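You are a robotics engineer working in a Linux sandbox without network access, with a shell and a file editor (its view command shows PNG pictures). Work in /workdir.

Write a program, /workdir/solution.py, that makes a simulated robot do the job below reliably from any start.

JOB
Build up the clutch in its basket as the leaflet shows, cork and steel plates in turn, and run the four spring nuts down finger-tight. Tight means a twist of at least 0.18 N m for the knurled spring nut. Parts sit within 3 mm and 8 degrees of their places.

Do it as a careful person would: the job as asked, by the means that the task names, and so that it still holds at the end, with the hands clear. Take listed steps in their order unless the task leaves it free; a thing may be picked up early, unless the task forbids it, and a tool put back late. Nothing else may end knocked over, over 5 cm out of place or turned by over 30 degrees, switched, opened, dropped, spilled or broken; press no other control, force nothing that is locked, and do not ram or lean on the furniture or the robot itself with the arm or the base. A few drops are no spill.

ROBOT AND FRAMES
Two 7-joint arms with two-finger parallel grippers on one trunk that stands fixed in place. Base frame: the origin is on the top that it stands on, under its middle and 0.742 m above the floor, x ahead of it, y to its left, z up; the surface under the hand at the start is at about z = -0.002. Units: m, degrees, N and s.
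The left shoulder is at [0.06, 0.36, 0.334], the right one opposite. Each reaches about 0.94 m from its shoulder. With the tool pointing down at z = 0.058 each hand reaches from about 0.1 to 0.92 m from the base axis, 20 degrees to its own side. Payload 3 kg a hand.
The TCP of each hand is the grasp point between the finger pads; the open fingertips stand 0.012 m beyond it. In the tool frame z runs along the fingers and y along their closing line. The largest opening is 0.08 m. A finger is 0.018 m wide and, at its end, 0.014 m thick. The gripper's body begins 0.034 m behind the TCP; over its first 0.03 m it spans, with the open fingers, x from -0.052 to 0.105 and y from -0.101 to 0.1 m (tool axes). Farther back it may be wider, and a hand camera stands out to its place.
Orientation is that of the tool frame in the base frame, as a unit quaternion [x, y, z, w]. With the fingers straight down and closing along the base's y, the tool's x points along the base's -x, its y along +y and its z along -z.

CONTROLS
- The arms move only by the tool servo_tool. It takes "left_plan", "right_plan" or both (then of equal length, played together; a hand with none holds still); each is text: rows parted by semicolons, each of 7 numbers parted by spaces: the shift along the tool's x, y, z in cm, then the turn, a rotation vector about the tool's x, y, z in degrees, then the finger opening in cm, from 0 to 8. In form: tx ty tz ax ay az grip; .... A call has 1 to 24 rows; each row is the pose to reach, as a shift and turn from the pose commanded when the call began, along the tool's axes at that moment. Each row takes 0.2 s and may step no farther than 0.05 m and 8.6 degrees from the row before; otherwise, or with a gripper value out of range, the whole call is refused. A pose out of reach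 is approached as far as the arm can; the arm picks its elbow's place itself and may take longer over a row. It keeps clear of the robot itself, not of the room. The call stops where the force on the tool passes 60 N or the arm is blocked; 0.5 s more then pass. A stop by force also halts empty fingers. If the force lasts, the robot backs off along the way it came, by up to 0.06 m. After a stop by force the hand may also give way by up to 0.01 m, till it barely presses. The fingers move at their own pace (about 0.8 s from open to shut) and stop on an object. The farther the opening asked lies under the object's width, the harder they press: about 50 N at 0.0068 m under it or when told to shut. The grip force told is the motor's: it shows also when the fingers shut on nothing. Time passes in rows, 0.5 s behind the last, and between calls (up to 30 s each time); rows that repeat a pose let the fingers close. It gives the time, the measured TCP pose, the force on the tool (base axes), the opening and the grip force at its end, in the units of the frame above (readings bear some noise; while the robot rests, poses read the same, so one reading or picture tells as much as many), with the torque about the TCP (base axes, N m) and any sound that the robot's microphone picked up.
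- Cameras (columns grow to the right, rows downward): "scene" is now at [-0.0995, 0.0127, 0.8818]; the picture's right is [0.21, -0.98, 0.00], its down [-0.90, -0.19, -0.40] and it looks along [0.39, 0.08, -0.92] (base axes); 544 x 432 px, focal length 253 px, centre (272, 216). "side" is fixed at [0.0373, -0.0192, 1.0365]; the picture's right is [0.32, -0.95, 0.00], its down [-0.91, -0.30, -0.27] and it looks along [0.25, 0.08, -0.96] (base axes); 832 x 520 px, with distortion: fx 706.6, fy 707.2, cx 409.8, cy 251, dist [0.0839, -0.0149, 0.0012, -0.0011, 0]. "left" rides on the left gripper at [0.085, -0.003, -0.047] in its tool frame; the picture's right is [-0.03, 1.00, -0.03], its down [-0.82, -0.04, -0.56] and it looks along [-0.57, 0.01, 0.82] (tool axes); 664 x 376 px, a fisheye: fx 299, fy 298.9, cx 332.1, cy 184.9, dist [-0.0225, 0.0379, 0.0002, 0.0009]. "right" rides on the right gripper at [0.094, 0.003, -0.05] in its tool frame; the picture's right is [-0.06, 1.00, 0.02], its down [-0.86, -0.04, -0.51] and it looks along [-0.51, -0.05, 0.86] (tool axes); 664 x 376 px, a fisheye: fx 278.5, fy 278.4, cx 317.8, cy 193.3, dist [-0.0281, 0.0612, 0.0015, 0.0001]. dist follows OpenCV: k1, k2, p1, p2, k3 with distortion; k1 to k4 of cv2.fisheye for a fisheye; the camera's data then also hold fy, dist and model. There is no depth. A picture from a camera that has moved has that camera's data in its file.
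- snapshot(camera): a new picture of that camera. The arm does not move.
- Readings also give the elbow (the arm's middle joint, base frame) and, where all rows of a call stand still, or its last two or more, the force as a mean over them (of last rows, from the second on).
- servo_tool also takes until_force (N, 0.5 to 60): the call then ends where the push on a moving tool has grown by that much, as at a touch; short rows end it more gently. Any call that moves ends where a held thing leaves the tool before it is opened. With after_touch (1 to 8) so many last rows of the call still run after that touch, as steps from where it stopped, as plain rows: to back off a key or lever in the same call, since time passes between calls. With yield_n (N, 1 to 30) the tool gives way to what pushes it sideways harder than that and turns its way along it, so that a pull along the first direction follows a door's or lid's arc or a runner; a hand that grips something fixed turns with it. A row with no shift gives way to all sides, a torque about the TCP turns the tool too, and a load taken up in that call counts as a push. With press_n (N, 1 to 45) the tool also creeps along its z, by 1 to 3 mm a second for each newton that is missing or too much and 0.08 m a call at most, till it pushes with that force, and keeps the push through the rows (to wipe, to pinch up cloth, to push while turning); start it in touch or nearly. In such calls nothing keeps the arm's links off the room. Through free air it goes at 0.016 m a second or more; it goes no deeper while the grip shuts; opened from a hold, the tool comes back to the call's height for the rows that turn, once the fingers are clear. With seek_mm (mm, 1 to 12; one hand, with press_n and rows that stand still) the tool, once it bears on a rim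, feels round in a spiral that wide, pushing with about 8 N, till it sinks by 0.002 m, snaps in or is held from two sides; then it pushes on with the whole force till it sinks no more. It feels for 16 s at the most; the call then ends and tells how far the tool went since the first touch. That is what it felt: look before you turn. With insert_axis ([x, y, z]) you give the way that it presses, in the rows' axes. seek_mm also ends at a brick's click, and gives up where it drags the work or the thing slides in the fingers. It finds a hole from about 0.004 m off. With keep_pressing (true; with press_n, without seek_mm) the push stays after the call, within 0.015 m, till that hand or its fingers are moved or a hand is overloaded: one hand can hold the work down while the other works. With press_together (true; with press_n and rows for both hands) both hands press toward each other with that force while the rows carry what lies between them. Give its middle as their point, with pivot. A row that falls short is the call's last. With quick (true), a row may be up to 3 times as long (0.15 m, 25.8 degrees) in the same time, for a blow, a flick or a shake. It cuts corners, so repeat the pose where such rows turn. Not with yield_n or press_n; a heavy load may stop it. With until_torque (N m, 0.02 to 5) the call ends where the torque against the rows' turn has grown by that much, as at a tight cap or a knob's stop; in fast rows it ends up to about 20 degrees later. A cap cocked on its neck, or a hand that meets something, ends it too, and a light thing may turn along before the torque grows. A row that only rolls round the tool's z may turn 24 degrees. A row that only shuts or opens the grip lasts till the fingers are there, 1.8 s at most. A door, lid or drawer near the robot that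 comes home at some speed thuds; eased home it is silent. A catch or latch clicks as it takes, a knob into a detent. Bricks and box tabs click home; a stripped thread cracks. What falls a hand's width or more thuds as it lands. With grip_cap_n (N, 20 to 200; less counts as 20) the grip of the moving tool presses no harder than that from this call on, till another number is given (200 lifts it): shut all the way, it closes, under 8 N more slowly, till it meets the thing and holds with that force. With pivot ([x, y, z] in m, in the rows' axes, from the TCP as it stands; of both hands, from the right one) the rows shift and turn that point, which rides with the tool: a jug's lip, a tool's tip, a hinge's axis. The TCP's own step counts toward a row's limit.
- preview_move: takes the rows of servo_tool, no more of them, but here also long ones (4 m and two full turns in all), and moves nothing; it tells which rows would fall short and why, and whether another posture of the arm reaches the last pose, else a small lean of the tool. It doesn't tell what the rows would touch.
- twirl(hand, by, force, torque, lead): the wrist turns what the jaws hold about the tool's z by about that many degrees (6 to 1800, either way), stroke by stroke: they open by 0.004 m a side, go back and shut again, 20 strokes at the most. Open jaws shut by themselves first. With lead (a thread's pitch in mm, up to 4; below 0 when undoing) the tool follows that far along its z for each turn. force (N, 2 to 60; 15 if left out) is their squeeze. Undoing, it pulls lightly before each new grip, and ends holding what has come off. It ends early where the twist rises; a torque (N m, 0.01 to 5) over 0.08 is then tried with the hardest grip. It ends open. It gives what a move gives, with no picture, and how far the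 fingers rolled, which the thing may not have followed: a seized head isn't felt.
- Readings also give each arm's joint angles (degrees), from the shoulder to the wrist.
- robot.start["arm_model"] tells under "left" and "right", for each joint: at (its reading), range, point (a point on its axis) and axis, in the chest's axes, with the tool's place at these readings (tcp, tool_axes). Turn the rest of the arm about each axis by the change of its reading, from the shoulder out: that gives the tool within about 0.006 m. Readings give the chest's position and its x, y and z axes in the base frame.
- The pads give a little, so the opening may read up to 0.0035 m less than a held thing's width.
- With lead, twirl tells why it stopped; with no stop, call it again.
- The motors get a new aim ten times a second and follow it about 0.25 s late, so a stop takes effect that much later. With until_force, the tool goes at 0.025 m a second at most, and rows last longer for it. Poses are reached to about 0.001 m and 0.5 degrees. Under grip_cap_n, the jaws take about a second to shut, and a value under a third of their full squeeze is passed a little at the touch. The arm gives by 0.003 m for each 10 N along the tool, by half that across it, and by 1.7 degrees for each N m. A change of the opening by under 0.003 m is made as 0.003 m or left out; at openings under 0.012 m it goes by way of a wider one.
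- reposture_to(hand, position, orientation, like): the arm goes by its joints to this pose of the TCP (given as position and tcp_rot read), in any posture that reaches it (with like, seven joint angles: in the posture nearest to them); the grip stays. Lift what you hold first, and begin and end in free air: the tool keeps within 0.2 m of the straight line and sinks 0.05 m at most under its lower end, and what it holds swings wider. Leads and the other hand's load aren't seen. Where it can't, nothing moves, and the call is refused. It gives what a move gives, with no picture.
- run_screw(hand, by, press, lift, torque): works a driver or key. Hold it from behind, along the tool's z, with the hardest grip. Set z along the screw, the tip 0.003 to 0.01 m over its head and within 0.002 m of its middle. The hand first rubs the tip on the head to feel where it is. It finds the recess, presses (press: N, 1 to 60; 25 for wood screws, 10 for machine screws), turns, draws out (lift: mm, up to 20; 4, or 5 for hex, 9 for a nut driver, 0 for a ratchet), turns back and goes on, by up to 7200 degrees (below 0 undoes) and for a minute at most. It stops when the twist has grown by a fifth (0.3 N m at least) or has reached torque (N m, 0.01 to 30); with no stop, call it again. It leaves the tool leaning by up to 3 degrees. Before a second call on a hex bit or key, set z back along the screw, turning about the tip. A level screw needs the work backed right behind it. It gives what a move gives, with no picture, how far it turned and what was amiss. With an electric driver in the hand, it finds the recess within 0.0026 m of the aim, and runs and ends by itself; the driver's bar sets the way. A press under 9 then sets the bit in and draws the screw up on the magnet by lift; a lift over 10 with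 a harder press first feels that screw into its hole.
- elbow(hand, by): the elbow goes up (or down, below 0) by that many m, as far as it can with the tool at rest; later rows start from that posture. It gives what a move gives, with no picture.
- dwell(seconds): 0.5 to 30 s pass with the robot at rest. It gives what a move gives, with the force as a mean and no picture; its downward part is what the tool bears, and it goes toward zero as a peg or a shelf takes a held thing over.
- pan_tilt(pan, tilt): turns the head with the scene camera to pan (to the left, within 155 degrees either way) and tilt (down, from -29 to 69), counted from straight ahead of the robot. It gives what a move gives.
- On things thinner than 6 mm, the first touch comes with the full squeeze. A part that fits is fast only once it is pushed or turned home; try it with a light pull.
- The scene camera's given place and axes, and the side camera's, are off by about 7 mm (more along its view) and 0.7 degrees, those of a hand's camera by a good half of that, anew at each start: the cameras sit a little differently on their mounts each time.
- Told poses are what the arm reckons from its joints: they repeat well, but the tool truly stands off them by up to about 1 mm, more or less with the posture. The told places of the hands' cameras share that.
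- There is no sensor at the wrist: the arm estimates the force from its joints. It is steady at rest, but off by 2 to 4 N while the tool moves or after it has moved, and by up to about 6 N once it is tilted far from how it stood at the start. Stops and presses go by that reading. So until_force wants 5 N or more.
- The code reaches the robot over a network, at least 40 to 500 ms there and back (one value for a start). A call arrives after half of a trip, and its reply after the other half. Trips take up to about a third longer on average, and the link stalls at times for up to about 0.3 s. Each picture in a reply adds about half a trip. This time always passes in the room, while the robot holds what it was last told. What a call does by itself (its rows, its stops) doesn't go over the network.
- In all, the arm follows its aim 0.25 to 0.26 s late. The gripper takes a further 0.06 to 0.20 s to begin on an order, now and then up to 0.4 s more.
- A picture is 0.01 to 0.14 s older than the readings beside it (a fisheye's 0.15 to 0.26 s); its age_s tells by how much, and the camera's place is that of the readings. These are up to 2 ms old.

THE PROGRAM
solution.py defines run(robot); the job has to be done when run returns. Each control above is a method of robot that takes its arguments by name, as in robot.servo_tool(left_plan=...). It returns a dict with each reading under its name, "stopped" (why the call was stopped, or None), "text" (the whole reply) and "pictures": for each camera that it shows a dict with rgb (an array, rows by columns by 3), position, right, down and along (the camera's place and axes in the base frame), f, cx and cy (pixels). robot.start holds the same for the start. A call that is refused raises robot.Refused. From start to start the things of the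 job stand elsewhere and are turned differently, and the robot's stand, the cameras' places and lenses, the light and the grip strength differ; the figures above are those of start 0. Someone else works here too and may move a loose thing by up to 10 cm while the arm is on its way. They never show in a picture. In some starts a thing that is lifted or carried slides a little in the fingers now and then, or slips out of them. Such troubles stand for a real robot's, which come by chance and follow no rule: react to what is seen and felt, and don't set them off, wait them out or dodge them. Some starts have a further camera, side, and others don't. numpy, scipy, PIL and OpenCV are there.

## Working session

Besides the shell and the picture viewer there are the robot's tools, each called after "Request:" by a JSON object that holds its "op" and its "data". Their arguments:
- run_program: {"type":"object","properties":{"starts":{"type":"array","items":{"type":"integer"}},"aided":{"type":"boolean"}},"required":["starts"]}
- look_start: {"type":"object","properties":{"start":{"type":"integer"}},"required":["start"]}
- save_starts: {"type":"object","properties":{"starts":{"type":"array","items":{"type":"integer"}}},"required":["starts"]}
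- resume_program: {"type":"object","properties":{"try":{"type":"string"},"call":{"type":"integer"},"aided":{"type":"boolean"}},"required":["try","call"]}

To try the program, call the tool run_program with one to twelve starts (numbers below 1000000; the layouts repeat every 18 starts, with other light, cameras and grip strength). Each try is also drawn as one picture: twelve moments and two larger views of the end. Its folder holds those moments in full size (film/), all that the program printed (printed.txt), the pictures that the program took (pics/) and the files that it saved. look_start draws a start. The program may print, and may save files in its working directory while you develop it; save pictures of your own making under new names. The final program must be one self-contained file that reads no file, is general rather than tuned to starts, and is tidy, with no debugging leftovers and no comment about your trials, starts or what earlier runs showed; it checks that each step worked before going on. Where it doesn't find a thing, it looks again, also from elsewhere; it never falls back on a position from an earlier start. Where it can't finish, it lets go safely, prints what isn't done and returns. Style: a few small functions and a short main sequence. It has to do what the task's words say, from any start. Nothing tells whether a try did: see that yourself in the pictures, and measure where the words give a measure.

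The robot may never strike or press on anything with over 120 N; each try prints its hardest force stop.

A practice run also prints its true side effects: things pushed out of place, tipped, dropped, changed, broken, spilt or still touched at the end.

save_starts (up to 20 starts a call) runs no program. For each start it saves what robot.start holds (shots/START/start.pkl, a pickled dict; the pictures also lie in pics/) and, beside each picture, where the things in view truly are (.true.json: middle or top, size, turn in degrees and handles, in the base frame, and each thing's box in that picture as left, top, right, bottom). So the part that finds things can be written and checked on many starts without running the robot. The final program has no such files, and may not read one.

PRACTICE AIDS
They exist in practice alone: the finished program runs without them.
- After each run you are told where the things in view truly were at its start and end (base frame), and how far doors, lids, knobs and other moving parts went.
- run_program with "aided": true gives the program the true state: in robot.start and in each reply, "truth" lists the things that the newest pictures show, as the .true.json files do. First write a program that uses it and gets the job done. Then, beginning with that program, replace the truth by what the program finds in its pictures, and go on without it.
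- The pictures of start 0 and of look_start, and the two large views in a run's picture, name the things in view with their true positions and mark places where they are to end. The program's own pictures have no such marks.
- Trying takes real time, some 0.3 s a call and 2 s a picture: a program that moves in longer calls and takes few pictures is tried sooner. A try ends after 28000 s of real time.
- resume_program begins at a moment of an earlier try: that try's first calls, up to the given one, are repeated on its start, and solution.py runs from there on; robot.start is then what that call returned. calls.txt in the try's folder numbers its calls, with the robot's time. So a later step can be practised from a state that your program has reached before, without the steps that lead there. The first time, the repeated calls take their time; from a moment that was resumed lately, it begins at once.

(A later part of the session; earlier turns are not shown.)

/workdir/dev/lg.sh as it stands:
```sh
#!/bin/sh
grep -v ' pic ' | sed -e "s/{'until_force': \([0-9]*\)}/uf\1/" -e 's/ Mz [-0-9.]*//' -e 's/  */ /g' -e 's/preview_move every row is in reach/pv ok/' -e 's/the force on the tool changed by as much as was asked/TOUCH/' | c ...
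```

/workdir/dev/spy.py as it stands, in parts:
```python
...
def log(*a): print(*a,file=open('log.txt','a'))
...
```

Request:
{"op": "run_program", "data": {"starts": [0,2,4,7,10,12,15,17,21,37], "aided": true}}

```text
start 0: the program ran to its end; ended at 1737 s after 830 calls; force stops 1, the hardest at 63 N; side effects: none; picture: runs/021_start0/film.png
truly, at the start (base frame, m): cork-lined plate middle [0.244, 0.252, 0.019], turned -91.0 degrees; toothed steel plate middle [0.251, -0.239, 0.018], turned -81.0 degrees; cork-lined plate middle [0.251, 0.387, 0.019], turned -85.0 degrees; toothed steel plate middle [0.362, -0.244, 0.018], turned -106.0 degrees; cork-lined plate middle [0.385, 0.37, 0.019], turned -89.0 degrees; pressure plate middle [0.376, 0.251, 0.025], turned -94.0 degrees; brass thrust button middle [0.424, 0.056, 0.008], turned 25.0 degrees; clutch spring middle [0.315, 0.118, 0.008], turned 43.0 degrees; clutch spring middle [0.165, 0.083, 0.008], turned 96.0 degrees; clutch spring middle [0.407, -0.006, 0.008], turned 95.0 degrees; clutch spring middle [0.228, -0.325, 0.008], turned -78.0 degrees; knurled spring nut middle [0.386, 0.147, 0.004], turned 120.0 degrees; knurled spring nut middle [0.131, -0.199, 0.004], turned 5.0 degrees; knurled spring nut middle [0.439, 0.12, 0.004], turned 47.0 degrees; knurled spring nut middle [0.373, -0.075, 0.018], turned -105.0 degrees; clutch pack leaflet middle [0.572, 0.084, 0.138], turned -91.0 degrees
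truly, at the end (base frame, m): cork-lined plate middle [0.245, 0.068, 0.044], turned 61.0 degrees; toothed steel plate middle [0.251, -0.239, 0.018], turned -81.0 degrees; cork-lined plate middle [0.246, 0.072, 0.047], turned -46.0 degrees; toothed steel plate middle [0.362, -0.244, 0.018], turned -106.0 degrees; cork-lined plate middle [0.385, 0.37, 0.019], turned -89.0 degrees; pressure plate middle [0.376, 0.251, 0.025], turned -94.0 degrees; brass thrust button middle [0.424, 0.056, 0.008], turned 25.0 degrees; clutch spring middle [0.315, 0.118, 0.008], turned 43.0 degrees; clutch spring middle [0.165, 0.083, 0.008], turned 96.0 degrees; clutch spring middle [0.407, -0.006, 0.008], turned 95.0 degrees; clutch spring middle [0.228, -0.325, 0.008], turned -78.0 degrees; knurled spring nut middle [0.386, 0.147, 0.004], turned 120.0 degrees; knurled spring nut middle [0.131, -0.199, 0.004], turned 5.0 degrees; knurled spring nut middle [0.439, 0.12, 0.004], turned 47.0 degrees; knurled spring nut middle [0.373, -0.075, 0.018], turned -105.0 degrees
Stopped: the cork plate is not on its seat. Not done: cork plate, steel plate, cork plate, steel plate, cork plate, pressure plate, thrust button, spring, spring, spring, spring, spring nut, spring nut, spring nut, spring nut.
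7 troubles

start 2: the program ran to its end; ended at 4440 s after 2418 calls; force stops 0; side effects: none; picture: runs/021_start2/film.png
truly, at the start (base frame, m): cork-lined plate middle [0.275, 0.19, 0.014], turned -100.0 degrees; toothed steel plate middle [0.244, -0.284, 0.013], turned -103.0 degrees; cork-lined plate middle [0.289, 0.342, 0.014], turned -82.0 degrees; toothed steel plate middle [0.394, -0.292, 0.013], turned -98.0 degrees; cork-lined plate middle [0.44, 0.332, 0.014], turned -80.0 degrees; pressure plate middle [0.427, 0.182, 0.021], turned -96.0 degrees; brass thrust button middle [0.068, -0.115, 0.004], turned -77.0 degrees; clutch spring middle [0.128, 0.063, 0.004], turned 151.0 degrees; clutch spring middle [0.302, -0.18, 0.019], turned -48.0 degrees; clutch spring middle [0.456, -0.19, 0.004], turned -26.0 degrees; clutch spring middle [0.147, -0.045, 0.004], turned 69.0 degrees; knurled spring nut middle [0.363, 0.017, -0.001], turned 19.0 degrees; knurled spring nut middle [0.409, -0.045, -0.001], turned 40.0 degrees; knurled spring nut middle [0.341, 0.107, -0.001], turned -27.0 degrees; knurled spring nut middle [0.386, -0.383, -0.001], turned 84.0 degrees; clutch pack leaflet middle [0.591, -0.082, 0.129], turned -95.0 degrees
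truly, at the end (base frame, m): cork-lined plate middle [0.261, 0.029, 0.022], turned -50.0 degrees; toothed steel plate middle [0.262, 0.028, 0.025], turned -64.0 degrees; cork-lined plate middle [0.262, 0.028, 0.027], turned 40.0 degrees; toothed steel plate middle [0.262, 0.029, 0.03], turned -123.0 degrees; cork-lined plate middle [0.262, 0.029, 0.032], turned -4.0 degrees; pressure plate middle [0.262, 0.029, 0.043], turned 176.0 degrees; brass thrust button middle [0.242, -0.069, 0.001], turned 10.0 degrees; clutch spring middle [0.128, 0.063, 0.004], turned 151.0 degrees; clutch spring middle [0.299, -0.182, 0.019], turned -48.0 degrees; clutch spring middle [0.456, -0.19, 0.004], turned -26.0 degrees; clutch spring middle [0.147, -0.045, 0.004], turned 69.0 degrees; knurled spring nut middle [0.363, 0.017, -0.001], turned 19.0 degrees; knurled spring nut middle [0.409, -0.045, -0.001], turned 40.0 degrees; knurled spring nut middle [0.341, 0.107, -0.001], turned -27.0 degrees; knurled spring nut middle [0.386, -0.383, -0.001], turned 84.0 degrees
Stopped: no loose thrust button is in sight. Not done: thrust button, spring, spring, spring, spring, spring nut, spring nut, spring nut, spring nut.
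10 troubles

start 4: the program ran to its end; ended at 2998 s after 1678 calls; force stops 0; side effects: none; picture: runs/021_start4/film.png
truly, at the start (base frame, m): cork-lined plate middle [0.301, 0.194, 0.017], turned -90.0 degrees; toothed steel plate middle [0.242, -0.297, 0.016], turned -92.0 degrees; cork-lined plate middle [0.305, 0.344, 0.017], turned -102.0 degrees; toothed steel plate middle [0.399, -0.316, 0.016], turned -109.0 degrees; cork-lined plate middle [0.445, 0.293, 0.017], turned -101.0 degrees; pressure plate middle [0.436, 0.174, 0.024], turned -101.0 degrees; brass thrust button middle [0.412, 0.026, 0.007], turned 7.0 degrees; clutch spring middle [0.243, -0.378, 0.007], turned -22.0 degrees; clutch spring middle [0.388, -0.23, 0.004], turned -6.0 degrees; clutch spring middle [0.287, -0.086, 0.007], turned -81.0 degrees; clutch spring middle [0.178, -0.049, 0.007], turned 180.0 degrees; knurled spring nut middle [0.163, -0.2, 0.002], turned -137.0 degrees; knurled spring nut middle [0.136, -0.16, 0.002], turned 74.0 degrees; knurled spring nut middle [0.155, 0.097, 0.002], turned 162.0 degrees; knurled spring nut middle [0.146, -0.003, 0.002], turned -6.0 degrees; clutch pack leaflet middle [0.604, -0.051, 0.135], turned -98.0 degrees
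truly, at the end (base frame, m): cork-lined plate middle [0.283, 0.011, 0.025], turned -141.0 degrees; toothed steel plate middle [0.283, 0.01, 0.028], turned 24.0 degrees; cork-lined plate middle [0.283, 0.01, 0.035], turned 173.0 degrees; toothed steel plate middle [0.283, 0.01, 0.033], turned 24.0 degrees; cork-lined plate middle [0.283, 0.01, 0.03], turned 128.0 degrees; pressure plate middle [0.283, 0.01, 0.045], turned -97.0 degrees; brass thrust button middle [0.282, 0.01, 0.053], turned -30.0 degrees; clutch spring middle [0.243, -0.378, 0.007], turned -22.0 degrees; clutch spring middle [0.388, -0.23, 0.004], turned -6.0 degrees; clutch spring middle [0.247, -0.049, 0.004], turned -121.0 degrees; clutch spring middle [0.178, -0.049, 0.007], turned 180.0 degrees; knurled spring nut middle [0.163, -0.2, 0.002], turned -137.0 degrees; knurled spring nut middle [0.136, -0.16, 0.002], turned 74.0 degrees; knurled spring nut middle [0.155, 0.097, 0.002], turned 162.0 degrees; knurled spring nut middle [0.146, -0.003, 0.002], turned -6.0 degrees
Stopped: stopped in row 1 (right hand): the force on the tool changed by as much as was asked; the commanded pose now lies on the row's line, as far along as the tool got. Not done: spring, spring, spring, spring, spring nut, spring nut, spring nut, spring nut.
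13 troubles

start 7: the program ran to its end; ended at 6361 s after 2881 calls; force stops 0; side effects: none; picture: runs/021_start7/film.png
truly, at the start (base frame, m): cork-lined plate middle [0.259, 0.249, 0.011], turned -83.0 degrees; toothed steel plate middle [0.241, -0.231, 0.01], turned -91.0 degrees; cork-lined plate middle [0.27, 0.377, 0.011], turned -93.0 degrees; toothed steel plate middle [0.374, -0.23, 0.01], turned -88.0 degrees; cork-lined plate middle [0.405, 0.395, 0.011], turned -91.0 degrees; pressure plate middle [0.415, 0.244, 0.018], turned -88.0 degrees; brass thrust button middle [0.312, 0.017, 0.001], turned -106.0 degrees; clutch spring middle [0.263, -0.073, 0.016], turned -65.0 degrees; clutch spring middle [0.205, -0.309, 0.001], turned 156.0 degrees; clutch spring middle [0.46, 0.016, 0.001], turned 21.0 degrees; clutch spring middle [0.471, -0.025, 0.001], turned 89.0 degrees; knurled spring nut middle [0.391, 0.085, -0.004], turned 69.0 degrees; knurled spring nut middle [0.169, -0.077, -0.004], turned -101.0 degrees; knurled spring nut middle [0.386, 0.131, -0.004], turned 145.0 degrees; knurled spring nut middle [0.327, 0.123, -0.004], turned 75.0 degrees; clutch pack leaflet middle [0.586, 0.077, 0.125], turned -91.0 degrees
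truly, at the end (base frame, m): cork-lined plate middle [0.259, 0.083, 0.019], turned 90.0 degrees; toothed steel plate middle [0.26, 0.082, 0.022], turned -122.0 degrees; cork-lined plate middle [0.259, 0.083, 0.024], turned 134.0 degrees; toothed steel plate middle [0.259, 0.082, 0.027], turned -31.0 degrees; cork-lined plate middle [0.259, 0.083, 0.029], turned -137.0 degrees; pressure plate middle [0.26, 0.083, 0.04], turned -92.0 degrees; brass thrust button middle [0.26, 0.083, 0.047], turned -70.0 degrees; clutch spring middle [0.231, 0.083, 0.045], turned -36.0 degrees; clutch spring middle [0.26, 0.112, 0.045], turned -173.0 degrees; clutch spring middle [0.288, 0.081, 0.045], turned 109.0 degrees; clutch spring middle [0.259, 0.054, 0.045], turned 138.0 degrees; knurled spring nut middle [0.288, 0.082, 0.062], turned -124.0 degrees; knurled spring nut middle [0.26, 0.111, 0.062], turned -27.0 degrees; knurled spring nut middle [0.259, 0.054, 0.062], turned -86.0 degrees; knurled spring nut middle [0.231, 0.083, 0.062], turned -141.0 degrees
19 troubles

start 10: the program ran to its end; ended at 4760 s after 2223 calls; force stops 1, the hardest at 63 N; side effects: none; picture: runs/021_start10/film.png
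truly, at the start (base frame, m): cork-lined plate middle [0.256, 0.254, 0.012], turned -100.0 degrees; toothed steel plate middle [0.3, -0.236, 0.011], turned -85.0 degrees; cork-lined plate middle [0.238, 0.393, 0.012], turned -82.0 degrees; toothed steel plate middle [0.431, -0.229, 0.011], turned -100.0 degrees; cork-lined plate middle [0.394, 0.412, 0.012], turned -81.0 degrees; pressure plate middle [0.425, 0.254, 0.019], turned -77.0 degrees; brass thrust button middle [0.22, -0.172, 0.002], turned -25.0 degrees; clutch spring middle [0.455, 0.123, 0.002], turned 142.0 degrees; clutch spring middle [0.159, 0.057, 0.002], turned -138.0 degrees; clutch spring middle [0.334, -0.333, 0.002], turned 50.0 degrees; clutch spring middle [0.347, -0.07, 0.018], turned 107.0 degrees; knurled spring nut middle [0.155, 0.231, -0.003], turned 82.0 degrees; knurled spring nut middle [0.192, -0.084, -0.003], turned -177.0 degrees; knurled spring nut middle [0.372, 0.04, -0.003], turned -98.0 degrees; knurled spring nut middle [0.302, 0.001, -0.003], turned 76.0 degrees; clutch pack leaflet middle [0.609, 0.103, 0.122], turned -85.0 degrees
truly, at the end (base frame, m): cork-lined plate middle [0.283, 0.076, 0.022], turned 139.0 degrees; toothed steel plate middle [0.398, 0.032, -0.008], turned -68.0 degrees; cork-lined plate middle [0.31, 0.078, 0.059], turned 61.0 degrees; toothed steel plate middle [0.274, 0.141, 0.034], turned -137.0 degrees; cork-lined plate middle [0.299, -0.236, 0.012], turned -160.0 degrees; pressure plate middle [0.425, 0.254, 0.019], turned -77.0 degrees; brass thrust button middle [0.22, -0.172, 0.002], turned -25.0 degrees; clutch spring middle [0.455, 0.123, 0.002], turned 142.0 degrees; clutch spring middle [0.159, 0.057, 0.002], turned -138.0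 degrees; clutch spring middle [0.334, -0.333, 0.002], turned 50.0 degrees; clutch spring middle [0.347, -0.07, 0.018], turned 107.0 degrees; knurled spring nut middle [0.155, 0.231, -0.003], turned 82.0 degrees; knurled spring nut middle [0.192, -0.084, -0.003], turned -177.0 degrees; knurled spring nut middle [0.373, 0.04, -0.003], turned -98.0 degrees; knurled spring nut middle [0.302, -0.001, -0.003], turned 69.0 degrees
Stopped: the steel plate has moved. Not done: steel plate, cork plate, pressure plate, thrust button, spring, spring, spring, spring, spring nut, spring nut, spring nut, spring nut.
17 troubles

start 12: the program ran to its end; ended at 2899 s after 1579 calls; force stops 0; side effects: none; picture: runs/021_start12/film.png
truly, at the start (base frame, m): cork-lined plate middle [0.271, 0.201, 0.019], turned -92.0 degrees; toothed steel plate middle [0.273, -0.274, 0.018], turned -75.0 degrees; cork-lined plate middle [0.312, 0.352, 0.019], turned -103.0 degrees; toothed steel plate middle [0.433, -0.28, 0.018], turned -90.0 degrees; cork-lined plate middle [0.438, 0.347, 0.019], turned -90.0 degrees; pressure plate middle [0.433, 0.199, 0.026], turned -86.0 degrees; brass thrust button middle [0.32, -0.118, 0.025], turned -131.0 degrees; clutch spring middle [0.193, 0.023, 0.009], turned -37.0 degrees; clutch spring middle [0.413, -0.114, 0.025], turned -99.0 degrees; clutch spring middle [0.219, 0.104, 0.006], turned 58.0 degrees; clutch spring middle [0.259, -0.041, 0.009], turned 168.0 degrees; knurled spring nut middle [0.445, -0.047, 0.004], turned -13.0 degrees; knurled spring nut middle [0.282, 0.11, 0.004], turned -9.0 degrees; knurled spring nut middle [0.433, -0.359, 0.004], turned -113.0 degrees; knurled spring nut middle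 [0.204, -0.044, 0.004], turned -114.0 degrees; clutch pack leaflet middle [0.614, -0.001, 0.126], turned -90.0 degrees
truly, at the end (base frame, m): cork-lined plate middle [0.295, 0.033, 0.029], turned -91.0 degrees; toothed steel plate middle [0.295, 0.033, 0.031], turned -121.0 degrees; cork-lined plate middle [0.296, 0.033, 0.04], turned 134.0 degrees; toothed steel plate middle [0.296, 0.033, 0.037], turned 120.0 degrees; cork-lined plate middle [0.296, 0.034, 0.034], turned -136.0 degrees; pressure plate middle [0.296, 0.033, 0.05], turned 179.0 degrees; brass thrust button middle [0.297, 0.033, 0.058], turned -86.0 degrees; clutch spring middle [0.281, 0.006, 0.056], turned 105.0 degrees; clutch spring middle [0.413, -0.114, 0.025], turned -99.0 degrees; clutch spring middle [0.039, -0.17, 0.006], turned -119.0 degrees; clutch spring middle [0.266, 0.033, 0.056], turned -78.0 degrees; knurled spring nut middle [0.445, -0.047, 0.004], turned -13.0 degrees; knurled spring nut middle [0.284, 0.109, 0.004], turned -9.0 degrees; knurled spring nut middle [0.433, -0.359, 0.004], turned -113.0 degrees; knurled spring nut middle [0.204, -0.044, 0.004], turned -114.0 degrees
Stopped: something is in the way beside the spring. Not done: spring, spring, spring, spring nut, spring nut, spring nut, spring nut.
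12 troubles

start 15: the program ran to its end; ended at 3316 s after 1738 calls; force stops 0; side effects: none; picture: runs/021_start15/film.png
truly, at the start (base frame, m): cork-lined plate middle [0.273, 0.25, 0.016], turned -92.0 degrees; toothed steel plate middle [0.245, -0.231, 0.015], turned -89.0 degrees; cork-lined plate middle [0.282, 0.394, 0.016], turned -90.0 degrees; toothed steel plate middle [0.376, -0.244, 0.015], turned -100.0 degrees; cork-lined plate middle [0.414, 0.391, 0.016], turned -94.0 degrees; pressure plate middle [0.405, 0.243, 0.023], turned -87.0 degrees; brass thrust button middle [0.29, -0.149, 0.006], turned 131.0 degrees; clutch spring middle [0.292, 0.17, 0.003], turned 169.0 degrees; clutch spring middle [0.343, 0.119, 0.006], turned 33.0 degrees; clutch spring middle [0.144, -0.141, 0.006], turned 4.0 degrees; clutch spring middle [0.488, -0.233, 0.006], turned -55.0 degrees; knurled spring nut middle [0.156, 0.188, 0.001], turned 116.0 degrees; knurled spring nut middle [0.16, -0.025, 0.001], turned -37.0 degrees; knurled spring nut middle [0.284, -0.313, 0.001], turned 79.0 degrees; knurled spring nut middle [0.164, 0.06, 0.001], turned 63.0 degrees; clutch pack leaflet middle [0.586, 0.047, 0.126], turned -94.0 degrees
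truly, at the end (base frame, m): cork-lined plate middle [0.269, 0.084, 0.025], turned -47.0 degrees; toothed steel plate middle [0.268, 0.083, 0.028], turned -2.0 degrees; cork-lined plate middle [0.241, 0.115, 0.037], turned -137.0 degrees; toothed steel plate middle [0.269, 0.084, 0.033], turned -62.0 degrees; cork-lined plate middle [0.269, 0.084, 0.031], turned 43.0 degrees; pressure plate middle [0.405, 0.243, 0.023], turned -87.0 degrees; brass thrust button middle [0.294, -0.149, 0.006], turned 128.0 degrees; clutch spring middle [0.292, 0.17, 0.003], turned 169.0 degrees; clutch spring middle [0.339, 0.116, 0.006], turned 33.0 degrees; clutch spring middle [0.144, -0.141, 0.006], turned 4.0 degrees; clutch spring middle [0.488, -0.233, 0.006], turned -55.0 degrees; knurled spring nut middle [0.156, 0.188, 0.001], turned 116.0 degrees; knurled spring nut middle [0.16, -0.025, 0.001], turned -37.0 degrees; knurled spring nut middle [0.284, -0.313, 0.001], turned 79.0 degrees; knurled spring nut middle [0.164, 0.06, 0.001], turned 63.0 degrees
Stopped: no loose cork plate is in sight. Not done: cork plate, pressure plate, thrust button, spring, spring, spring, spring, spring nut, spring nut, spring nut, spring nut.
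11 troubles

start 17: the program ran to its end; ended at 3297 s after 1709 calls; force stops 0; side effects: none; picture: runs/021_start17/film.png
truly, at the start (base frame, m): cork-lined plate middle [0.306, 0.24, 0.014], turned -80.0 degrees; toothed steel plate middle [0.267, -0.265, 0.013], turned -89.0 degrees; cork-lined plate middle [0.296, 0.368, 0.014], turned -94.0 degrees; toothed steel plate middle [0.385, -0.276, 0.013], turned -108.0 degrees; cork-lined plate middle [0.457, 0.354, 0.014], turned -88.0 degrees; pressure plate middle [0.435, 0.209, 0.021], turned -96.0 degrees; brass thrust button middle [0.363, 0.005, 0.004], turned -117.0 degrees; clutch spring middle [0.298, -0.184, 0.001], turned 177.0 degrees; clutch spring middle [0.211, 0.011, 0.004], turned 72.0 degrees; clutch spring middle [0.353, 0.08, 0.004], turned -85.0 degrees; clutch spring middle [0.411, 0.021, 0.004], turned -130.0 degrees; knurled spring nut middle [0.407, -0.355, -0.001], turned -167.0 degrees; knurled spring nut middle [0.179, 0.074, -0.001], turned -28.0 degrees; knurled spring nut middle [0.296, -0.038, -0.001], turned -18.0 degrees; knurled spring nut middle [0.229, -0.356, -0.001], turned 55.0 degrees; clutch pack leaflet middle [0.609, 0.038, 0.13], turned -96.0 degrees
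truly, at the end (base frame, m): cork-lined plate middle [0.276, 0.05, 0.023], turned 41.0 degrees; toothed steel plate middle [0.276, 0.05, 0.026], turned -124.0 degrees; cork-lined plate middle [0.276, 0.05, 0.029], turned -139.0 degrees; toothed steel plate middle [0.276, 0.051, 0.031], turned -3.0 degrees; cork-lined plate middle [0.276, 0.05, 0.034], turned -49.0 degrees; pressure plate middle [0.277, 0.05, 0.044], turned 176.0 degrees; brass thrust button middle [0.276, 0.05, 0.052], turned 93.0 degrees; clutch spring middle [0.298, -0.184, 0.001], turned 177.0 degrees; clutch spring middle [0.211, 0.011, 0.004], turned 72.0 degrees; clutch spring middle [0.353, 0.08, 0.004], turned -85.0 degrees; clutch spring middle [0.411, 0.021, 0.004], turned -130.0 degrees; knurled spring nut middle [0.407, -0.355, -0.001], turned -167.0 degrees; knurled spring nut middle [0.179, 0.074, -0.001], turned -28.0 degrees; knurled spring nut middle [0.296, -0.038, -0.001], turned -18.0 degrees; knurled spring nut middle [0.229, -0.356, -0.001], turned 55.0 degrees
Stopped: something is in the way beside the spring. Not done: spring, spring, spring, spring, spring nut, spring nut, spring nut, spring nut.
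13 troubles

start 21: the program ran to its end; ended at 3937 s after 2296 calls; force stops 0; side effects: none; picture: runs/021_start21/film.png
truly, at the start (base frame, m): cork-lined plate middle [0.267, 0.243, 0.018], turned -79.0 degrees; toothed steel plate middle [0.28, -0.246, 0.017], turned -86.0 degrees; cork-lined plate middle [0.25, 0.388, 0.018], turned -79.0 degrees; toothed steel plate middle [0.438, -0.234, 0.017], turned -79.0 degrees; cork-lined plate middle [0.387, 0.389, 0.018], turned -86.0 degrees; pressure plate middle [0.422, 0.232, 0.025], turned -76.0 degrees; brass thrust button middle [0.418, -0.017, 0.008], turned -113.0 degrees; clutch spring middle [0.283, -0.11, 0.024], turned 62.0 degrees; clutch spring middle [0.202, -0.172, 0.008], turned -70.0 degrees; clutch spring middle [0.394, 0.099, 0.008], turned -134.0 degrees; clutch spring middle [0.525, -0.228, 0.008], turned 40.0 degrees; knurled spring nut middle [0.21, -0.003, 0.003], turned -122.0 degrees; knurled spring nut middle [0.466, -0.1, 0.019], turned -23.0 degrees; knurled spring nut middle [0.485, -0.31, 0.003], turned -115.0 degrees; knurled spring nut middle [0.346, 0.034, 0.003], turned -63.0 degrees; clutch pack leaflet middle [0.61, 0.054, 0.134], turned -87.0 degrees
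truly, at the end (base frame, m): cork-lined plate middle [0.268, 0.065, 0.028], turned -41.0 degrees; toothed steel plate middle [0.336, -0.077, 0.018], turned -111.0 degrees; cork-lined plate middle [0.269, 0.065, 0.033], turned -131.0 degrees; toothed steel plate middle [0.269, 0.066, 0.03], turned -117.0 degrees; cork-lined plate middle [0.387, 0.389, 0.018], turned -86.0 degrees; pressure plate middle [0.422, 0.232, 0.025], turned -76.0 degrees; brass thrust button middle [0.418, -0.017, 0.008], turned -113.0 degrees; clutch spring middle [0.292, -0.187, 0.015], turned 3.0 degrees; clutch spring middle [0.202, -0.172, 0.008], turned -70.0 degrees; clutch spring middle [0.394, 0.099, 0.008], turned -134.0 degrees; clutch spring middle [0.525, -0.228, 0.008], turned 40.0 degrees; knurled spring nut middle [0.21, -0.003, 0.003], turned -122.0 degrees; knurled spring nut middle [0.466, -0.1, 0.019], turned -23.0 degrees; knurled spring nut middle [0.485, -0.31, 0.003], turned -115.0 degrees; knurled spring nut middle [0.346, 0.034, 0.003], turned -63.0 degrees
Stopped: no loose steel plate is in sight. Not done: steel plate, cork plate, pressure plate, thrust button, spring, spring, spring, spring, spring nut, spring nut, spring nut, spring nut.
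10 troubles

start 37: the program ran to its end; ended at 2490 s after 1354 calls; force stops 0; side effects: none; picture: runs/021_start37/film.png
truly, at the start (base frame, m): cork-lined plate middle [0.242, 0.199, 0.019], turned -83.0 degrees; toothed steel plate middle [0.275, -0.298, 0.018], turned -84.0 degrees; cork-lined plate middle [0.243, 0.337, 0.019], turned -96.0 degrees; toothed steel plate middle [0.429, -0.289, 0.018], turned -94.0 degrees; cork-lined plate middle [0.368, 0.335, 0.019], turned -87.0 degrees; pressure plate middle [0.385, 0.188, 0.026], turned -78.0 degrees; brass thrust button middle [0.434, -0.052, 0.008], turned -1.0 degrees; clutch spring middle [0.342, 0.043, 0.009], turned 75.0 degrees; clutch spring middle [0.396, 0.112, 0.009], turned -18.0 degrees; clutch spring middle [0.294, -0.146, 0.024], turned -11.0 degrees; knurled spring nut middle [0.419, -0.019, 0.004], turned 53.0 degrees; knurled spring nut middle [0.331, -0.071, 0.004], turned -32.0 degrees; knurled spring nut middle [0.514, -0.233, 0.004], turned 133.0 degrees; knurled spring nut middle [0.22, -0.074, 0.004], turned 179.0 degrees; clutch pack leaflet middle [0.579, 0.094, 0.122], turned -87.0 degrees; large gear middle [0.413, -0.516, 0.008], turned -91.0 degrees
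truly, at the end (base frame, m): cork-lined plate middle [0.261, 0.015, 0.027], turned -87.0 degrees; toothed steel plate middle [0.261, 0.015, 0.03], turned -178.0 degrees; cork-lined plate middle [0.262, 0.016, 0.032], turned 2.0 degrees; toothed steel plate middle [0.261, 0.016, 0.035], turned -147.0 degrees; cork-lined plate middle [0.261, 0.015, 0.037], turned -133.0 degrees; pressure plate middle [0.261, 0.015, 0.047], turned -177.0 degrees; brass thrust button middle [0.287, -0.059, 0.008], turned -123.0 degrees; clutch spring middle [0.484, -0.011, 0.006], turned 3.0 degrees; clutch spring middle [0.396, 0.112, 0.009], turned -18.0 degrees; clutch spring middle [0.294, -0.146, 0.024], turned -11.0 degrees; clutch spring middle [0.154, -0.119, 0.009], turned 170.0 degrees; knurled spring nut middle [0.431, -0.035, 0.004], turned -16.0 degrees; knurled spring nut middle [0.353, -0.078, 0.004], turned -70.0 degrees; knurled spring nut middle [0.514, -0.233, 0.004], turned 133.0 degrees; knurled spring nut middle [0.22, -0.074, 0.004], turned 179.0 degrees
Stopped: stopped in row 3 (right hand): the force on the tool changed by as much as was asked; the commanded pose now lies on the row's line, as far along as the tool got. Not done: thrust button, spring, spring, spring, spring, spring nut, spring nut, spring nut, spring nut.
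10 troubles
```

```bash
cd /workdir; cat > dev/sm.sh <<'E'
#!/bin/sh
# summary of a step: sm.sh run step [width] [lines]
awk "/^===== /{f=(\$2==$2)} f" /workdir/runs/$1/log.txt | grep "=====\|TROUBLE\|SEAT\|STRAY\|LOOK\|GRIP\|HELD\| IN \|SHORT\|Error" | sed -e 's/array//g' -e 's/  */ /g' -e "s/[()']//g" -e 's/the force on the tool changed by as much.*/TOUCH/' | cut -c1-${3:-130} | head -${4:-25}
E
sh dev/sm.sh 021_start0 0 130 14; sh dev/sm.sh 021_start10 1 130 14;  sh dev/sm.sh 021_start15 4 130 10; sh dev/sm.sh 021_start21 3 130 10
```

```text
===== 0 cork plate
 LOOK pic 29 cork [244 252 19] t0 s11.0 -> cork [244 252 19] t0 s10.8 [plate, [-0.02, -0.11, 0.43], 0]
 GRIP cork [244 252 19] t0 s10.8 w15.4 [ 0.09 -43.05 10.3 ] h179.8 ax[ 0.11 -0.34] s1.006
TROUBLE the TEST drop
 SEAT 0 pic 33 False []
 STRAY cork [252 177 12] t13 s9.2 from [251.68 127.38 106.21]
 LOOK pic 58 cork [252 177 12] t13 s10.0 -> cork [252 177 11] t13 s9.8 [plate, [-0.14, -0.02, -0.37], 13]
 GRIP cork [252 177 11] t13 s9.8 w15.4 [-0.23 47.08 12.18] h134.9 ax[-0.03 0.32] s1.006
TROUBLE the cork plate slipped out
 SEAT 0 pic 62 False []
 STRAY cork [250 178 12] t13 s9.3 from [251.64 176.42 76.27]
 LOOK pic 87 cork [250 178 12] t13 s10.0 -> cork [250 178 12] t13 s9.8 [plate, [-0.04, -0.26, 0.27], 13]
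 GRIP cork [250 178 12] t13 s9.8 w15.4 [-0.35 46.15 11.92] h135.0 ax[0.08 0.07] s1.006
TROUBLE the cork plate slipped out
===== 1 steel plate
 LOOK pic 98 steel [ 299 -236 11] t0 s10.9 -> steel [ 299 -236 12] t0 s10.3 [plate, [ 0.75, -0.22, -0.7 ], 0]
 GRIP steel [ 299 -236 12] t0 s10.3 w13.8 [ 0.58 46.54 11.7 ] h-120.0 ax[ 0.13 -0.34] s1.072
TROUBLE the steel plate slipped out
 SEAT 1 pic 102 False []
 STRAY steel [ 293 -234 12] t1 s11.7 from [ 299.78 -235.6 90.51]
 LOOK pic 127 steel [ 293 -234 12] t1 s10.0 -> steel [ 294 -235 11] t0 s9.8 [plate, [ 0.32, -0.31, -0.43], 0]
 GRIP steel [ 294 -235 11] t0 s9.8 w13.8 [ 0.45 48.06 10.06] h-120.1 ax[ 0.06 -0.24] s1.072
TROUBLE the steel plate has slid in the fingers
 HELD steel plate pic 129 [ 0.45 48.06 10.06] h-120.1 ax[ 0.06 -0.24] s1.072 [plate, [-0.46, -1.58, 1.28], 3]
 SEAT 1 pic 132 False []
 STRAY steel [ 296 -236 12] t1 s11.8 from [ 299.1 -236.1 14.05]
 LOOK pic 157 steel [ 296 -236 12] t1 s10.0 -> steel [ 297 -236 12] t0 s10.6 [plate, [ 0.1 , 0.04, -0.92], 0]
 GRIP steel [ 297 -236 12] t0 s10.6 w13.8 [ 0.01 45.77 11.65] h-120.2 ax[-0.03 -0.11] s1.072
===== 4 cork plate
 LOOK pic 148 cork [282 393 17] t0 s9.9 -> cork [282 394 16] t0 s10.7 [plate, [ 0.03, -0.1 , -0.25], 0]
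 GRIP cork [282 394 16] t0 s10.7 w16.3 [ 0.4 -49.03 9.44] h-89.9 ax[-0.16 -0. ] s1.063
TROUBLE the TEST drop
 SEAT 4 pic 152 False []
 STRAY cork [277 271 16] t0 s11.2 from [277.67 238.35 108.15]
 LOOK pic 177 cork [277 271 16] t0 s10.0 -> cork [277 274 16] t0 s8.6 [plate, [ 0.97, -1.72, -0.25], 0]
TROUBLE the cork plate has moved
 SEAT 4 pic 181 False []
 STRAY cork [278 272 17] t0 s10.7 from [277.67 238.35 108.15]
===== 3 steel plate
 LOOK pic 209 steel [336 -77 20] t0 s7.3 -> steel [335 -77 20] t0 s5.5 [plate, [ 0.64, -0.03, -2.46], 176]
TROUBLE no loose steel plate is in sight
 SEAT 3 pic 212 False []
 LOOK pic 259 steel [335 -77 20] t0 s6.4 -> steel [336 -77 20] t0 s5.3 [plate, [ 0.07, 0.03, -1.67], 176]
 LOOK pic 284 steel [336 -77 19] t0 s6.4 -> steel [336 -77 20] t0 s5.5 [plate, [-0.06, 0.46, -1.52], 176]
TROUBLE no loose steel plate is in sight
 SEAT 3 pic 287 False []
 LOOK pic 312 steel [336 -77 20] t0 s6.2 -> steel [336 -77 20] t0 s5.3 [plate, [ 0.41, 0.08, -2.14], 176]
 LOOK pic 359 steel [336 -77 20] t0 s7.3 -> steel [336 -77 20] t0 s5.5 [plate, [ 0.11, 0.06, -2.11], 176]
```

```bash
cd /workdir && sh dev/sm.sh 021_start0 0 130 60 | tail -n +15; sh dev/sm.sh 021_start10 1 130 60 | tail -n +15;  sh dev/sm.sh 021_start15 4 130 30 | tail -n +11; for s in 0 2 4 7 10 12 15 17 21 37; do echo -n "$s: "; grep "=====\|slipped\|slid" runs/021_start$s/log.txt | sed -e 's/===== \([0-9]*\).*/\1/' -e 's/.*slipped.*/SLIP/' -e 's/.*slid.*/slid/' | tr '\n' ' '; echo; done
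```

```text
 SEAT 0 pic 91 False []
 STRAY cork [248 177 12] t13 s9.3 from [250.14 178.9 74.85]
 LOOK pic 116 cork [248 177 12] t13 s10.0 -> cork [248 177 12] t13 s9.7 [plate, [-0.16, -0.05, -0.65], 13]
 GRIP cork [248 177 12] t13 s9.7 w15.4 [ 0.48 46.91 12.64] h135.0 ax[-0.18 0.2 ] s1.006
TROUBLE the cork plate slipped out
 SEAT 0 pic 120 False []
 STRAY cork [253 87 131] t3 s0.0 from [252.56 86.83 131.03]
 LOOK pic 145 cork [251 387 19] t0 s10.3 -> cork [251 387 19] t0 s11.0 [plate, [-0.11, -0.26, 0.32], 0]
 GRIP cork [251 387 19] t0 s11.0 w15.4 [ 0.1 46.53 9.96] h89.7 ax[-0.08 -0.08] s1.006
 HELD cork plate pic 147 [-0.12 47.03 10.17] h90.1 ax[-0.37 -0.3 ] s1.006 [plate, [ 0.46, 0.04, -0.27], 0]
 IN [ 0.22 0.01 47.91] h44.9 ax[-0.24 0.3 ] s1.000
 STRAY cork [247 72 47] t1 s8.9 from [246.27 71.97 26.49]
 SEAT 0 pic 150 False []
TROUBLE the cork plate is not on its seat
 STRAY cork [247 72 47] t1 s8.9 from [246.27 71.97 26.49]
 SEAT 0 pic 153 False []
 STRAY cork [246 72 47] t1 s9.1 from [246.48 71.99 47.53]
 LOOK pic 178 cork [246 72 47] t1 s10.0 -> cork [246 72 46] t1 s8.6 [plate, [-4.35, -5.77, -3.42], 179, plate, [-0.35, 0.23, 0.58]
 GRIP cork [246 72 46] t1 s8.6 w15.4 [ 0.38 46.19 9.5 ] h-90.0 ax[ 0.01 -0.13] s1.006
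 HELD cork plate pic 180 [-0.17 47.75 9.49] h-90.5 ax[ 0.09 -0.93] s1.006 [plate, [ 0.84, -0.35, -0.74], 1]
 IN [ 0.14 -0.27 46.84] h45.3 ax[ 0.11 -0.07] s1.000
 SEAT 0 pic 183 False []
TROUBLE the cork plate is not on its seat
 SEAT 0 pic 186 False []
 STRAY cork [246 72 47] t0 s8.7 from [246.37 72.11 46.32]
 STRAY cork [246 72 47] t0 s8.7 from [246.48 71.99 47.53]
 LOOK pic 211 cork [246 72 47] t0 s10.0 -> cork [246 72 47] t0 s9.3 [plate, [-0.9 , -3.58, -2.98], 180, plate, [0.1 , 0.42, 0.02],
 GRIP cork [246 72 47] t0 s9.3 w15.4 [ -0.17 -46.65 9.96] h90.1 ax[ 0.15 -0.26] s1.006
 HELD cork plate pic 213 [ -0.61 -47.61 10.59] h90.1 ax[-0.08 -0.27] s1.006 [plate, [-0.02, -0.03, -0.04], 0]
 IN [ 0.34 0.55 47.1 ] h45.1 ax[-0.1 -0.02] s1.000
 SEAT 0 pic 216 False []
TROUBLE the cork plate is not on its seat
 HELD steel plate pic 159 [-0.47 45.5 12.49] h-119.7 ax[-0.34 0.02] s1.072 [plate, [ 0.32, 0.15, -0.3 ], 0]
 IN [-0.62 -2.46 46.16] h74.4 ax[-0.61 -2.1 ] s1.000
 STRAY steel [284 75 38] t21 s5.5 from [283.26 76.14 24.4 ]
 SEAT 1 pic 162 True []
 LOOK pic 206 cork [278 272 17] t0 s10.0 -> cork [278 273 17] t0 s8.7 [plate, [ 0.48, -1.18, -0.78], 0]
 GRIP cork [278 273 17] t0 s8.7 w16.3 [ 0.19 48.89 10.12] h180.0 ax[-0.18 -0.05] s1.063
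TROUBLE the TEST drop
 SEAT 4 pic 210 False []
 STRAY cork [241 113 34] t37 s4.4 from [277.67 238.35 108.15]
 STRAY cork [242 112 34] t35 s3.3 from [250.5 109.52 107.8 ]
 STRAY cork [242 113 34] t37 s4.8 from [277.67 238.35 108.15]
 STRAY cork [241 115 37] t38 s5.4 from [250.5 109.52 107.8 ]
 STRAY cork [266 318 13] t7 s2.7 from [277.67 238.35 108.15]
 STRAY cork [251 110 108] t0 s0.0 from [250.5 109.52 107.8 ]
TROUBLE no loose cork plate is in sight
 SEAT 4 pic 279 False []
 STRAY cork [242 113 34] t37 s4.7 from [277.67 238.35 108.15]
 STRAY cork [241 110 35] t35 s4.0 from [250.5 109.52 107.8 ]
 STRAY cork [242 113 34] t37 s4.1 from [277.67 238.35 108.15]
 STRAY cork [243 111 41] t35 s3.2 from [250.5 109.52 107.8 ]
 STRAY cork [334 317 12] t8 s2.9 from [277.67 238.35 108.15]
 STRAY cork [240 114 37] t37 s4.6 from [250.5 109.52 107.8 ]
TROUBLE no loose cork plate is in sight
 SEAT 4 pic 348 False []
0: 0 SLIP SLIP SLIP 
2: 0 1 2 3 4 5 6 
4: 0 1 SLIP SLIP 2 SLIP 3 4 5 6 7 
7: 0 SLIP 1 2 3 4 5 6 7 8 9 10 11 12 13 14 
10: 0 SLIP 1 SLIP slid 2 3 SLIP 
12: 0 1 2 3 4 5 6 7 8 
15: 0 1 2 3 4 
17: 0 SLIP 1 2 3 slid 4 5 SLIP 6 7 
21: 0 1 2 3 
37: 0 1 2 3 4 5 6 
```

```bash
cd /workdir && for s in 0 4 7 10 17; do echo "--- $s"; grep -v " pic \|preview" runs/021_start$s/log.txt | awk '/grip_cap_n/{buf=prev"\n"} {buf=buf $0 "\n"; prev=$0} /slipped/{printf "%s", buf}' | grep -v "GRIP" | sh dev/lg.sh 300 | sed -e 's/\[[-0-9 ]*\] \(the held.*\)\?$//' -e "s/{'grip_cap_n': 200}//" -e 's/servo //' -e 's/^ #[0-9]* //'; done
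```

```text
--- 0
t477 r uf7 [265.7 218.5 31.4] h162.9 [12.03 -3.44] F [-0.5, -1.1, 3.4] w26.9 0.0 
t479 r  [265.9 218.7 31.5] h162.9 [11.91 -3.42] F [0.9, 0.5, 6.1] w15.4 49.9 
t481 r uf15 [265.8 219.5 55.4] h162.8 [12.14 -3.46] F [-0.3, 3.4, -2.0] w15.4 50.2 
t482 r [265.4 218.1 96.4] h162.9 [11.91 -3.42] F [0.4, 0.6, -0.3] w0.0 38.0 
TROUBLE the cork plate slipped out
t713 r uf7 [264.7 218.6 31.7] h161.5 [12.4 -3.88] F [-0.8, -1.9, -0.2] w26.6 0.0 [ 48 40 19 118 -27 13 -74] TOUCH 
t715 r  [264.6 218.6 31.7] h161.5 [12.31 -3.75] F [0.7, -1.1, 1.1] w15.4 50.2 
t717 r uf15 [265. 219.1 56.8] h161.5 [12.42 -3.77] F [-0.9, 0.2, -2.8] w15.4 50.1 
t718 r [264.7 219.2 94.9] h161.5 [12.42 -3.77] F [0.8, 0.0, -2.1] w0.0 38.7 
TROUBLE the cork plate slipped out
t949 r uf7 [260.7 218.6 31.5] h163.1 [11.78 -3.49] F [-0.9, 0.8, 0.2] w27.2 0.1 [ 48 40 19 118 -27 14 -76] TOUCH 
t950 r  [261.1 218.7 32.2] h163.1 [11.86 -3.74] F [-1.9, 3.0, 2.1] w15.4 50.2 
t952 r uf15 [261.5 218. 57.3] h163.0 [12.44 -3.83] F [-0.4, 1.3, -2.1] w15.4 50.2 
t954 r [261.3 217.6 123.9] h163.1 [11.77 -3.61] F [-0.2, 0.5, -1.6] w15.4 50.2 
t957 r [285.8 119.3 143.9] h134.2 [ 2.12 -1.77] F [-2.4, -1.2, -1.0] w1.9 50.2 [ 37 15 26 133 -11 31 -62] the force on the tool passed its limit at 63 N (the readings are from after the stop) 
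TROUBLE the cork plate slipped out
--- 4
t310 l uf7 [ 284.2 -309.1 25.9] h-106.6 [-0.14 0.18] F [0.2, 1.3, 0.0] w23.6 0.1 
t312 l  [ 284.2 -309.2 26. ] h-106.6 [-0.14 0.18] F [0.1, 1.3, 0.2] w12.8 66.2 
t314 l uf15 [ 284.5 -309.3 51.2] h-106.6 [-0.3 0.21] F [-0.9, 0.8, -1.9] w12.8 65.5 
t315 l [ 284.2 -309.3 109. ] h-106.6 [-0.32 0.05] F [-0.4, 0.5, 0.6] w0.0 50.1 
TROUBLE the steel plate slipped out
t731 l uf7 [ 293.4 -199.4 24. ] h-136.8 [-0.26 0.02] F [-1.4, 0.3, 0.9] w23.0 0.1 [ 50 40 16 112 -21 30 -55] TOUCH 
t733 l  [ 293.4 -199.4 24. ] h-136.8 [-0.11 -0.04] F [-1.5, 0.1, 0.9] w12.8 66.6 
t735 l uf15 [ 293. -198.7 49.2] h-136.8 [-0.26 0.02] F [-0.3, 0.1, -1.2] w12.8 65.5 
t736 l [ 293.3 -198.7 109. ] h-136.8 [-0.26 0.02] F [0.0, 1.0, -2.0] w0.0 49.9 
TROUBLE the steel plate slipped out
t1012 l uf7 [419.1 332.8 27.8] h34.2 [-0.33 -0.1 ] F [-0.9, 0.6, -1.1] w26.8 0.1 [ 7 16 -2 160 3 3 37] TOUCH 
t1013 l  [419.1 332.8 28. ] h34.2 [-0.33 -0.1 ] F [-0.2, 1.1, -1.9] w16.4 66.2 
t1015 l uf15 [418.5 332.7 52.7] h34.2 [-0.36 0.01] F [-0.4, 0.3, -0.3] w16.4 65.6 
t1017 l [418.2 332.9 114. ] h34.2 [-0.36 0.01] F [-0.6, 2.2, 0.7] w16.4 66.0 
t1018 l [390.9 250.9 113.5] h10.1 [-0.31 -0.37] F [-0.7, 0.9, -1.8] w0.0 50.1 
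TROUBLE the cork plate slipped out
--- 7
t449 l uf7 [314.5 160.8 8.3] h-126.2 [ 7.23 10.36] F [-2.1, -0.8, 0.4] w27.5 0.1 [ 39 19 -4 158 -42 14 -50] TOUCH 
t451 l  [314.5 160.8 8.3] h-126.2 [ 7.23 10.36] F [-2.0, -0.9, -0.1] w16.9 38.2 
t453 l uf15 [314.8 160.9 33.2] h-126.2 [ 7.23 10.36] F [-0.3, -0.8, -1.7] w0.0 29.6 
TROUBLE the cork plate slipped out
--- 10
t758 r uf7 [195. 102.9 48.4] h84.3 [-0.89 0.13] F [-0.7, 2.0, -0.6] w27.3 0.1 
t759 r  [195. 102.9 48.5] h84.4 [-0.96 0.21] F [-0.8, 2.2, -0.3] w16.5 55.7 
t762 r uf15 [194.4 102.7 70.7] h84.2 [-2.2 -0.13] F [-2.7, 2.2, -11.9] w16.2 56.3 
t763 r [195.4 103. 115.5] h83.9 [-0.25 -0.07] F [1.4, 1.1, 0.7] w15.9 55.7 
t765 r [227.3 122.3 130.1] h52.0 [-0.63 -1.07] F [-0.8, 1.6, -0.8] w0.0 4.7 [ 58 13 12 136 -5 30 23] the force on the tool passed its limit at 63 N (the readings are from after the stop) 
TROUBLE the cork plate slipped out
t842 l uf7 [ 254.7 -227.9 22.5] h-100.2 [0.09 0.07] F [-0.2, 2.9, 2.4] w24.3 0.8 
t844 l  [ 253.4 -228.2 22.6] h-100.1 [0.34 0.13] F [-3.4, 4.8, 4.8] w13.8 55.8 
t846 l uf15 [ 254.3 -227.8 45.9] h-100.1 [0.18 0.15] F [-0.8, 1.4, -1.6] w13.8 56.3 
t847 l [ 253.9 -227.9 101.2] h-100.2 [ 0.07 -0.09] F [-1.1, 0.8, -1.2] w0.0 39.1 
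TROUBLE the steel plate slipped out
t3582 l uf7 [386.5 456.7 20.7] h8.3 [ 0.24 -0.1 ] F [0.5, 0.3, -0.1] w23.7 0.0 
t3583 l  [386.5 456.7 20.7] h8.3 [ 0.24 -0.1 ] F [0.3, 0.1, -0.2] w13.8 56.0 
t3586 l uf15 [386.2 456.4 45.2] h8.3 [ 0.24 -0.1 ] F [-0.1, -2.1, 0.1] w13.8 56.0 
t3587 l [386. 455.9 111.8] h8.3 [ 0.02 -0.23] F [-0.3, 0.0, -1.5] w13.8 56.0 
t3593 l [321.2 62.4 110.8] h-124.6 [0.1 0.31] F [0.0, -0.5, -1.6] w13.8 55.8 
t3594 l [318.4 45.8 111.5] h-130.5 [0.01 0.26] F [1.1, -1.8, 0.3] w13.8 56.0 
 fit steel_outline 1 [-0.04 -0.54 0. ] [-0.09 0. -0. ] 0.62
t3596 l uf12 [318.9 46.7 87.8] h-130.5 [0.01 0.26] F [1.7, -0.1, -1.1] w13.8 56.0 
t3597 l [318.9 46.7 88. ] h-130.5 [0.01 0.26] F [1.7, -0.1, -1.1] w13.8 55.8 
t3598 l [318.9 46.7 87.9] h-130.5 [0.01 0.26] F [1.7, -0.1, -1.1] w13.8 56.5 
t3599 l [317.6 46.5 88.6] h-130.9 [0.01 0.26] F [1.0, 0.5, -1.4] w13.8 55.9 
t3602 l uf7 [317.3 46.9 72.8] h-130.9 [0.01 0.26] F [-0.8, 0.6, -0.9] w13.8 55.5 [ 43 11 6 154 -5 15 -76] TOUCH 
t3619 l {'press_n': 8, 'seek_mm': 3, 'insert_axis': [-0.004466814028912433, 0.00015581909403182916, 0.9999900115965367]} [313.4 50.5 71.8] h-133.3 [-0.22 -0.35] F [0.9, -4.6, 5.0] w13.8 56.5 
 {'stopped': None, 'time': 3618.6, 'the left tool went since the first touch': [-0.0044, 0.0039, -0.0005], 'stops so far': '1, the hardest at 63 N'} ['the left tool went since the first touch: [-0.0044, 0.0039, -0.0005]', 'stops so far: 1, the hardest at 63 N']
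t3620 l [311.8 52.7 109.6] h-132.5 [ 0.14 -0.31] F [0.4, 0.1, -1.9] w13.8 55.8 
 fit steel_outline 1 [0.15 0.14 0.41] [ 0.83 0.6 -0.28] 0.46
t3622 l uf12 [316.7 48.3 86.8] h-129.9 [-0.3 0.11] F [-0.4, -0.8, 0.3] w13.8 55.8 
t3623 l [317.8 47.3 87.8] h-129.9 [-0.73 -0.34] F [-0.2, -1.2, -0.1] w13.8 56.2 
t3624 l [317.7 47.3 87.7] h-129.9 [-0.73 -0.34] F [-0.1, -1.2, -0.1] w13.8 55.4 
t3625 l [317.4 47.2 88.6] h-129.9 [-0.86 0.48] F [0.6, -1.8, 0.2] w13.8 55.9 
t3628 l uf7 [317.3 47.1 72.3] h-129.9 [-0.81 0.38] F [-0.3, -0.9, -0.4] w13.8 55.8 [ 41 11 8 155 -8 14 -73] TOUCH 
t3645 l {'press_n': 8, 'seek_mm': 3, 'insert_axis': [-0.006643155909128188, -0.014138460092056018, 0.9998779787683058]} [316.5 49.5 71.8] h-130.7 [-0.82 -0.13] F [-4.6, 6.3, 8.5] w13.8 56.0 
 {'stopped': None, 'time': 3644.7, 'the left tool went since the first touch': [-0.0009, 0.0023, -0.0006], 'stops so far': '1, the hardest at 63 N'} ['the left tool went since the first touch: [-0.0009, 0.0023, -0.0006]', 'stops so far: 1, the hardest at 63 N']
t3646 l [317.2 49.1 109. ] h-131.2 [-0.65 0.33] F [0.3, -1.8, -2.1] w13.8 55.9 
 fit steel_outline 1 [-0.27 0. 0.69] [0.2 0.76 0.15] 0.48
t3648 l uf12 [318.2 47.3 87.2] h-131.2 [-1.37 0.26] F [1.0, -0.2, 0.0] w13.8 56.1 
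t3649 l [318.3 47.3 86.9] h-131.2 [-1.37 0.26] F [1.2, -0.1, 0.0] w13.8 56.3 
t3650 l [318.3 47.4 87.7] h-130.7 [-1.42 0.36] F [1.4, -0.5, -0.6] w13.8 56.4 
t3651 l [318.3 47.3 87.7] h-130.7 [-1.42 0.36] F [1.4, -0.5, -0.6] w13.8 55.7 
t3652 l [317.4 46.2 88.5] h-130.7 [-1.42 0.36] F [1.9, -0.2, -1.2] w13.8 55.3 
t3654 l uf7 [317.8 46.2 72.4] h-130.7 [-1.42 0.36] F [1.6, 0.0, 1.4] w13.8 56.1 [ 38 11 11 155 -11 13 -72] TOUCH 
t3671 l {'press_n': 8, 'seek_mm': 3, 'insert_axis': [-0.006201928555862343, -0.02484370220346405, 0.9996721095154221]} [320. 51. 70.7] h-131.3 [-1.35 -0.36] F [2.0, -0.2, 6.7] w13.8 55.7 
 {'stopped': None, 'time': 3671.3, 'the left tool went since the first touch': [0.0024, 0.0052, -0.0012], 'stops so far': '1, the hardest at 63 N'} ['the left tool went since the first touch: [0.0024, 0.0052, -0.0012]', 'stops so far: 1, the hardest at 63 N']
t3673 l [318.8 51.9 108.8] h-130.2 [-1.39 -0.27] F [2.3, 1.9, -1.6] w13.8 55.6 
TROUBLE the steel plate does not go in
t3674 l [327. 109.4 109.5] h-110.4 [-1.46 -0.31] F [-0.4, 0.5, -1.6] w0.0 42.8 
TROUBLE the steel plate slipped out
--- 17
t453 r uf7 [274.5 130.2 36.8] h115.5 [ 4.07 32.33] F [1.7, -1.6, -0.2] w27.0 0.0 
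t454 r  [275. 130.4 37. ] h115.5 [ 4.07 32.33] F [1.8, -1.7, 0.6] w15.9 60.6 
t456 r uf15 [275.5 130.4 61.9] h115.4 [ 4.01 32.24] F [2.4, -0.7, -0.4] w15.9 61.2 
t458 r [275.4 129.7 131.4] h115.4 [ 4.01 32.24] F [3.9, -0.4, 0.8] w15.9 60.9 
t462 r [307.1 13.4 113.8] h40.9 [0.17 0.19] F [2.1, 0.6, -0.1] w15.9 61.4 
 fit cork_outline 1 [-0.45 1.11 0.01] [0.1 0.51 0.38] 0.63
t464 r uf12 [307.9 12.4 88.6] h40.2 [ 0.4 -0.1] F [2.1, -0.6, -0.9] w0.0 46.4 
TROUBLE the cork plate slipped out
t1367 l uf7 [435.5 208.7 30.9] h-50.8 [-0.1 -0.21] F [-1.2, 1.2, 0.8] w36.2 0.1 
t1368 l  [435.5 208.6 30.9] h-50.8 [-0.1 -0.21] F [-2.0, 1.2, 2.6] w26.2 60.8 
t1370 l uf15 [435.3 209.1 55.8] h-50.8 [-0.1 -0.21] F [-2.1, 1.0, 0.0] w0.0 44.3 
TROUBLE the pressure plate slipped out
```

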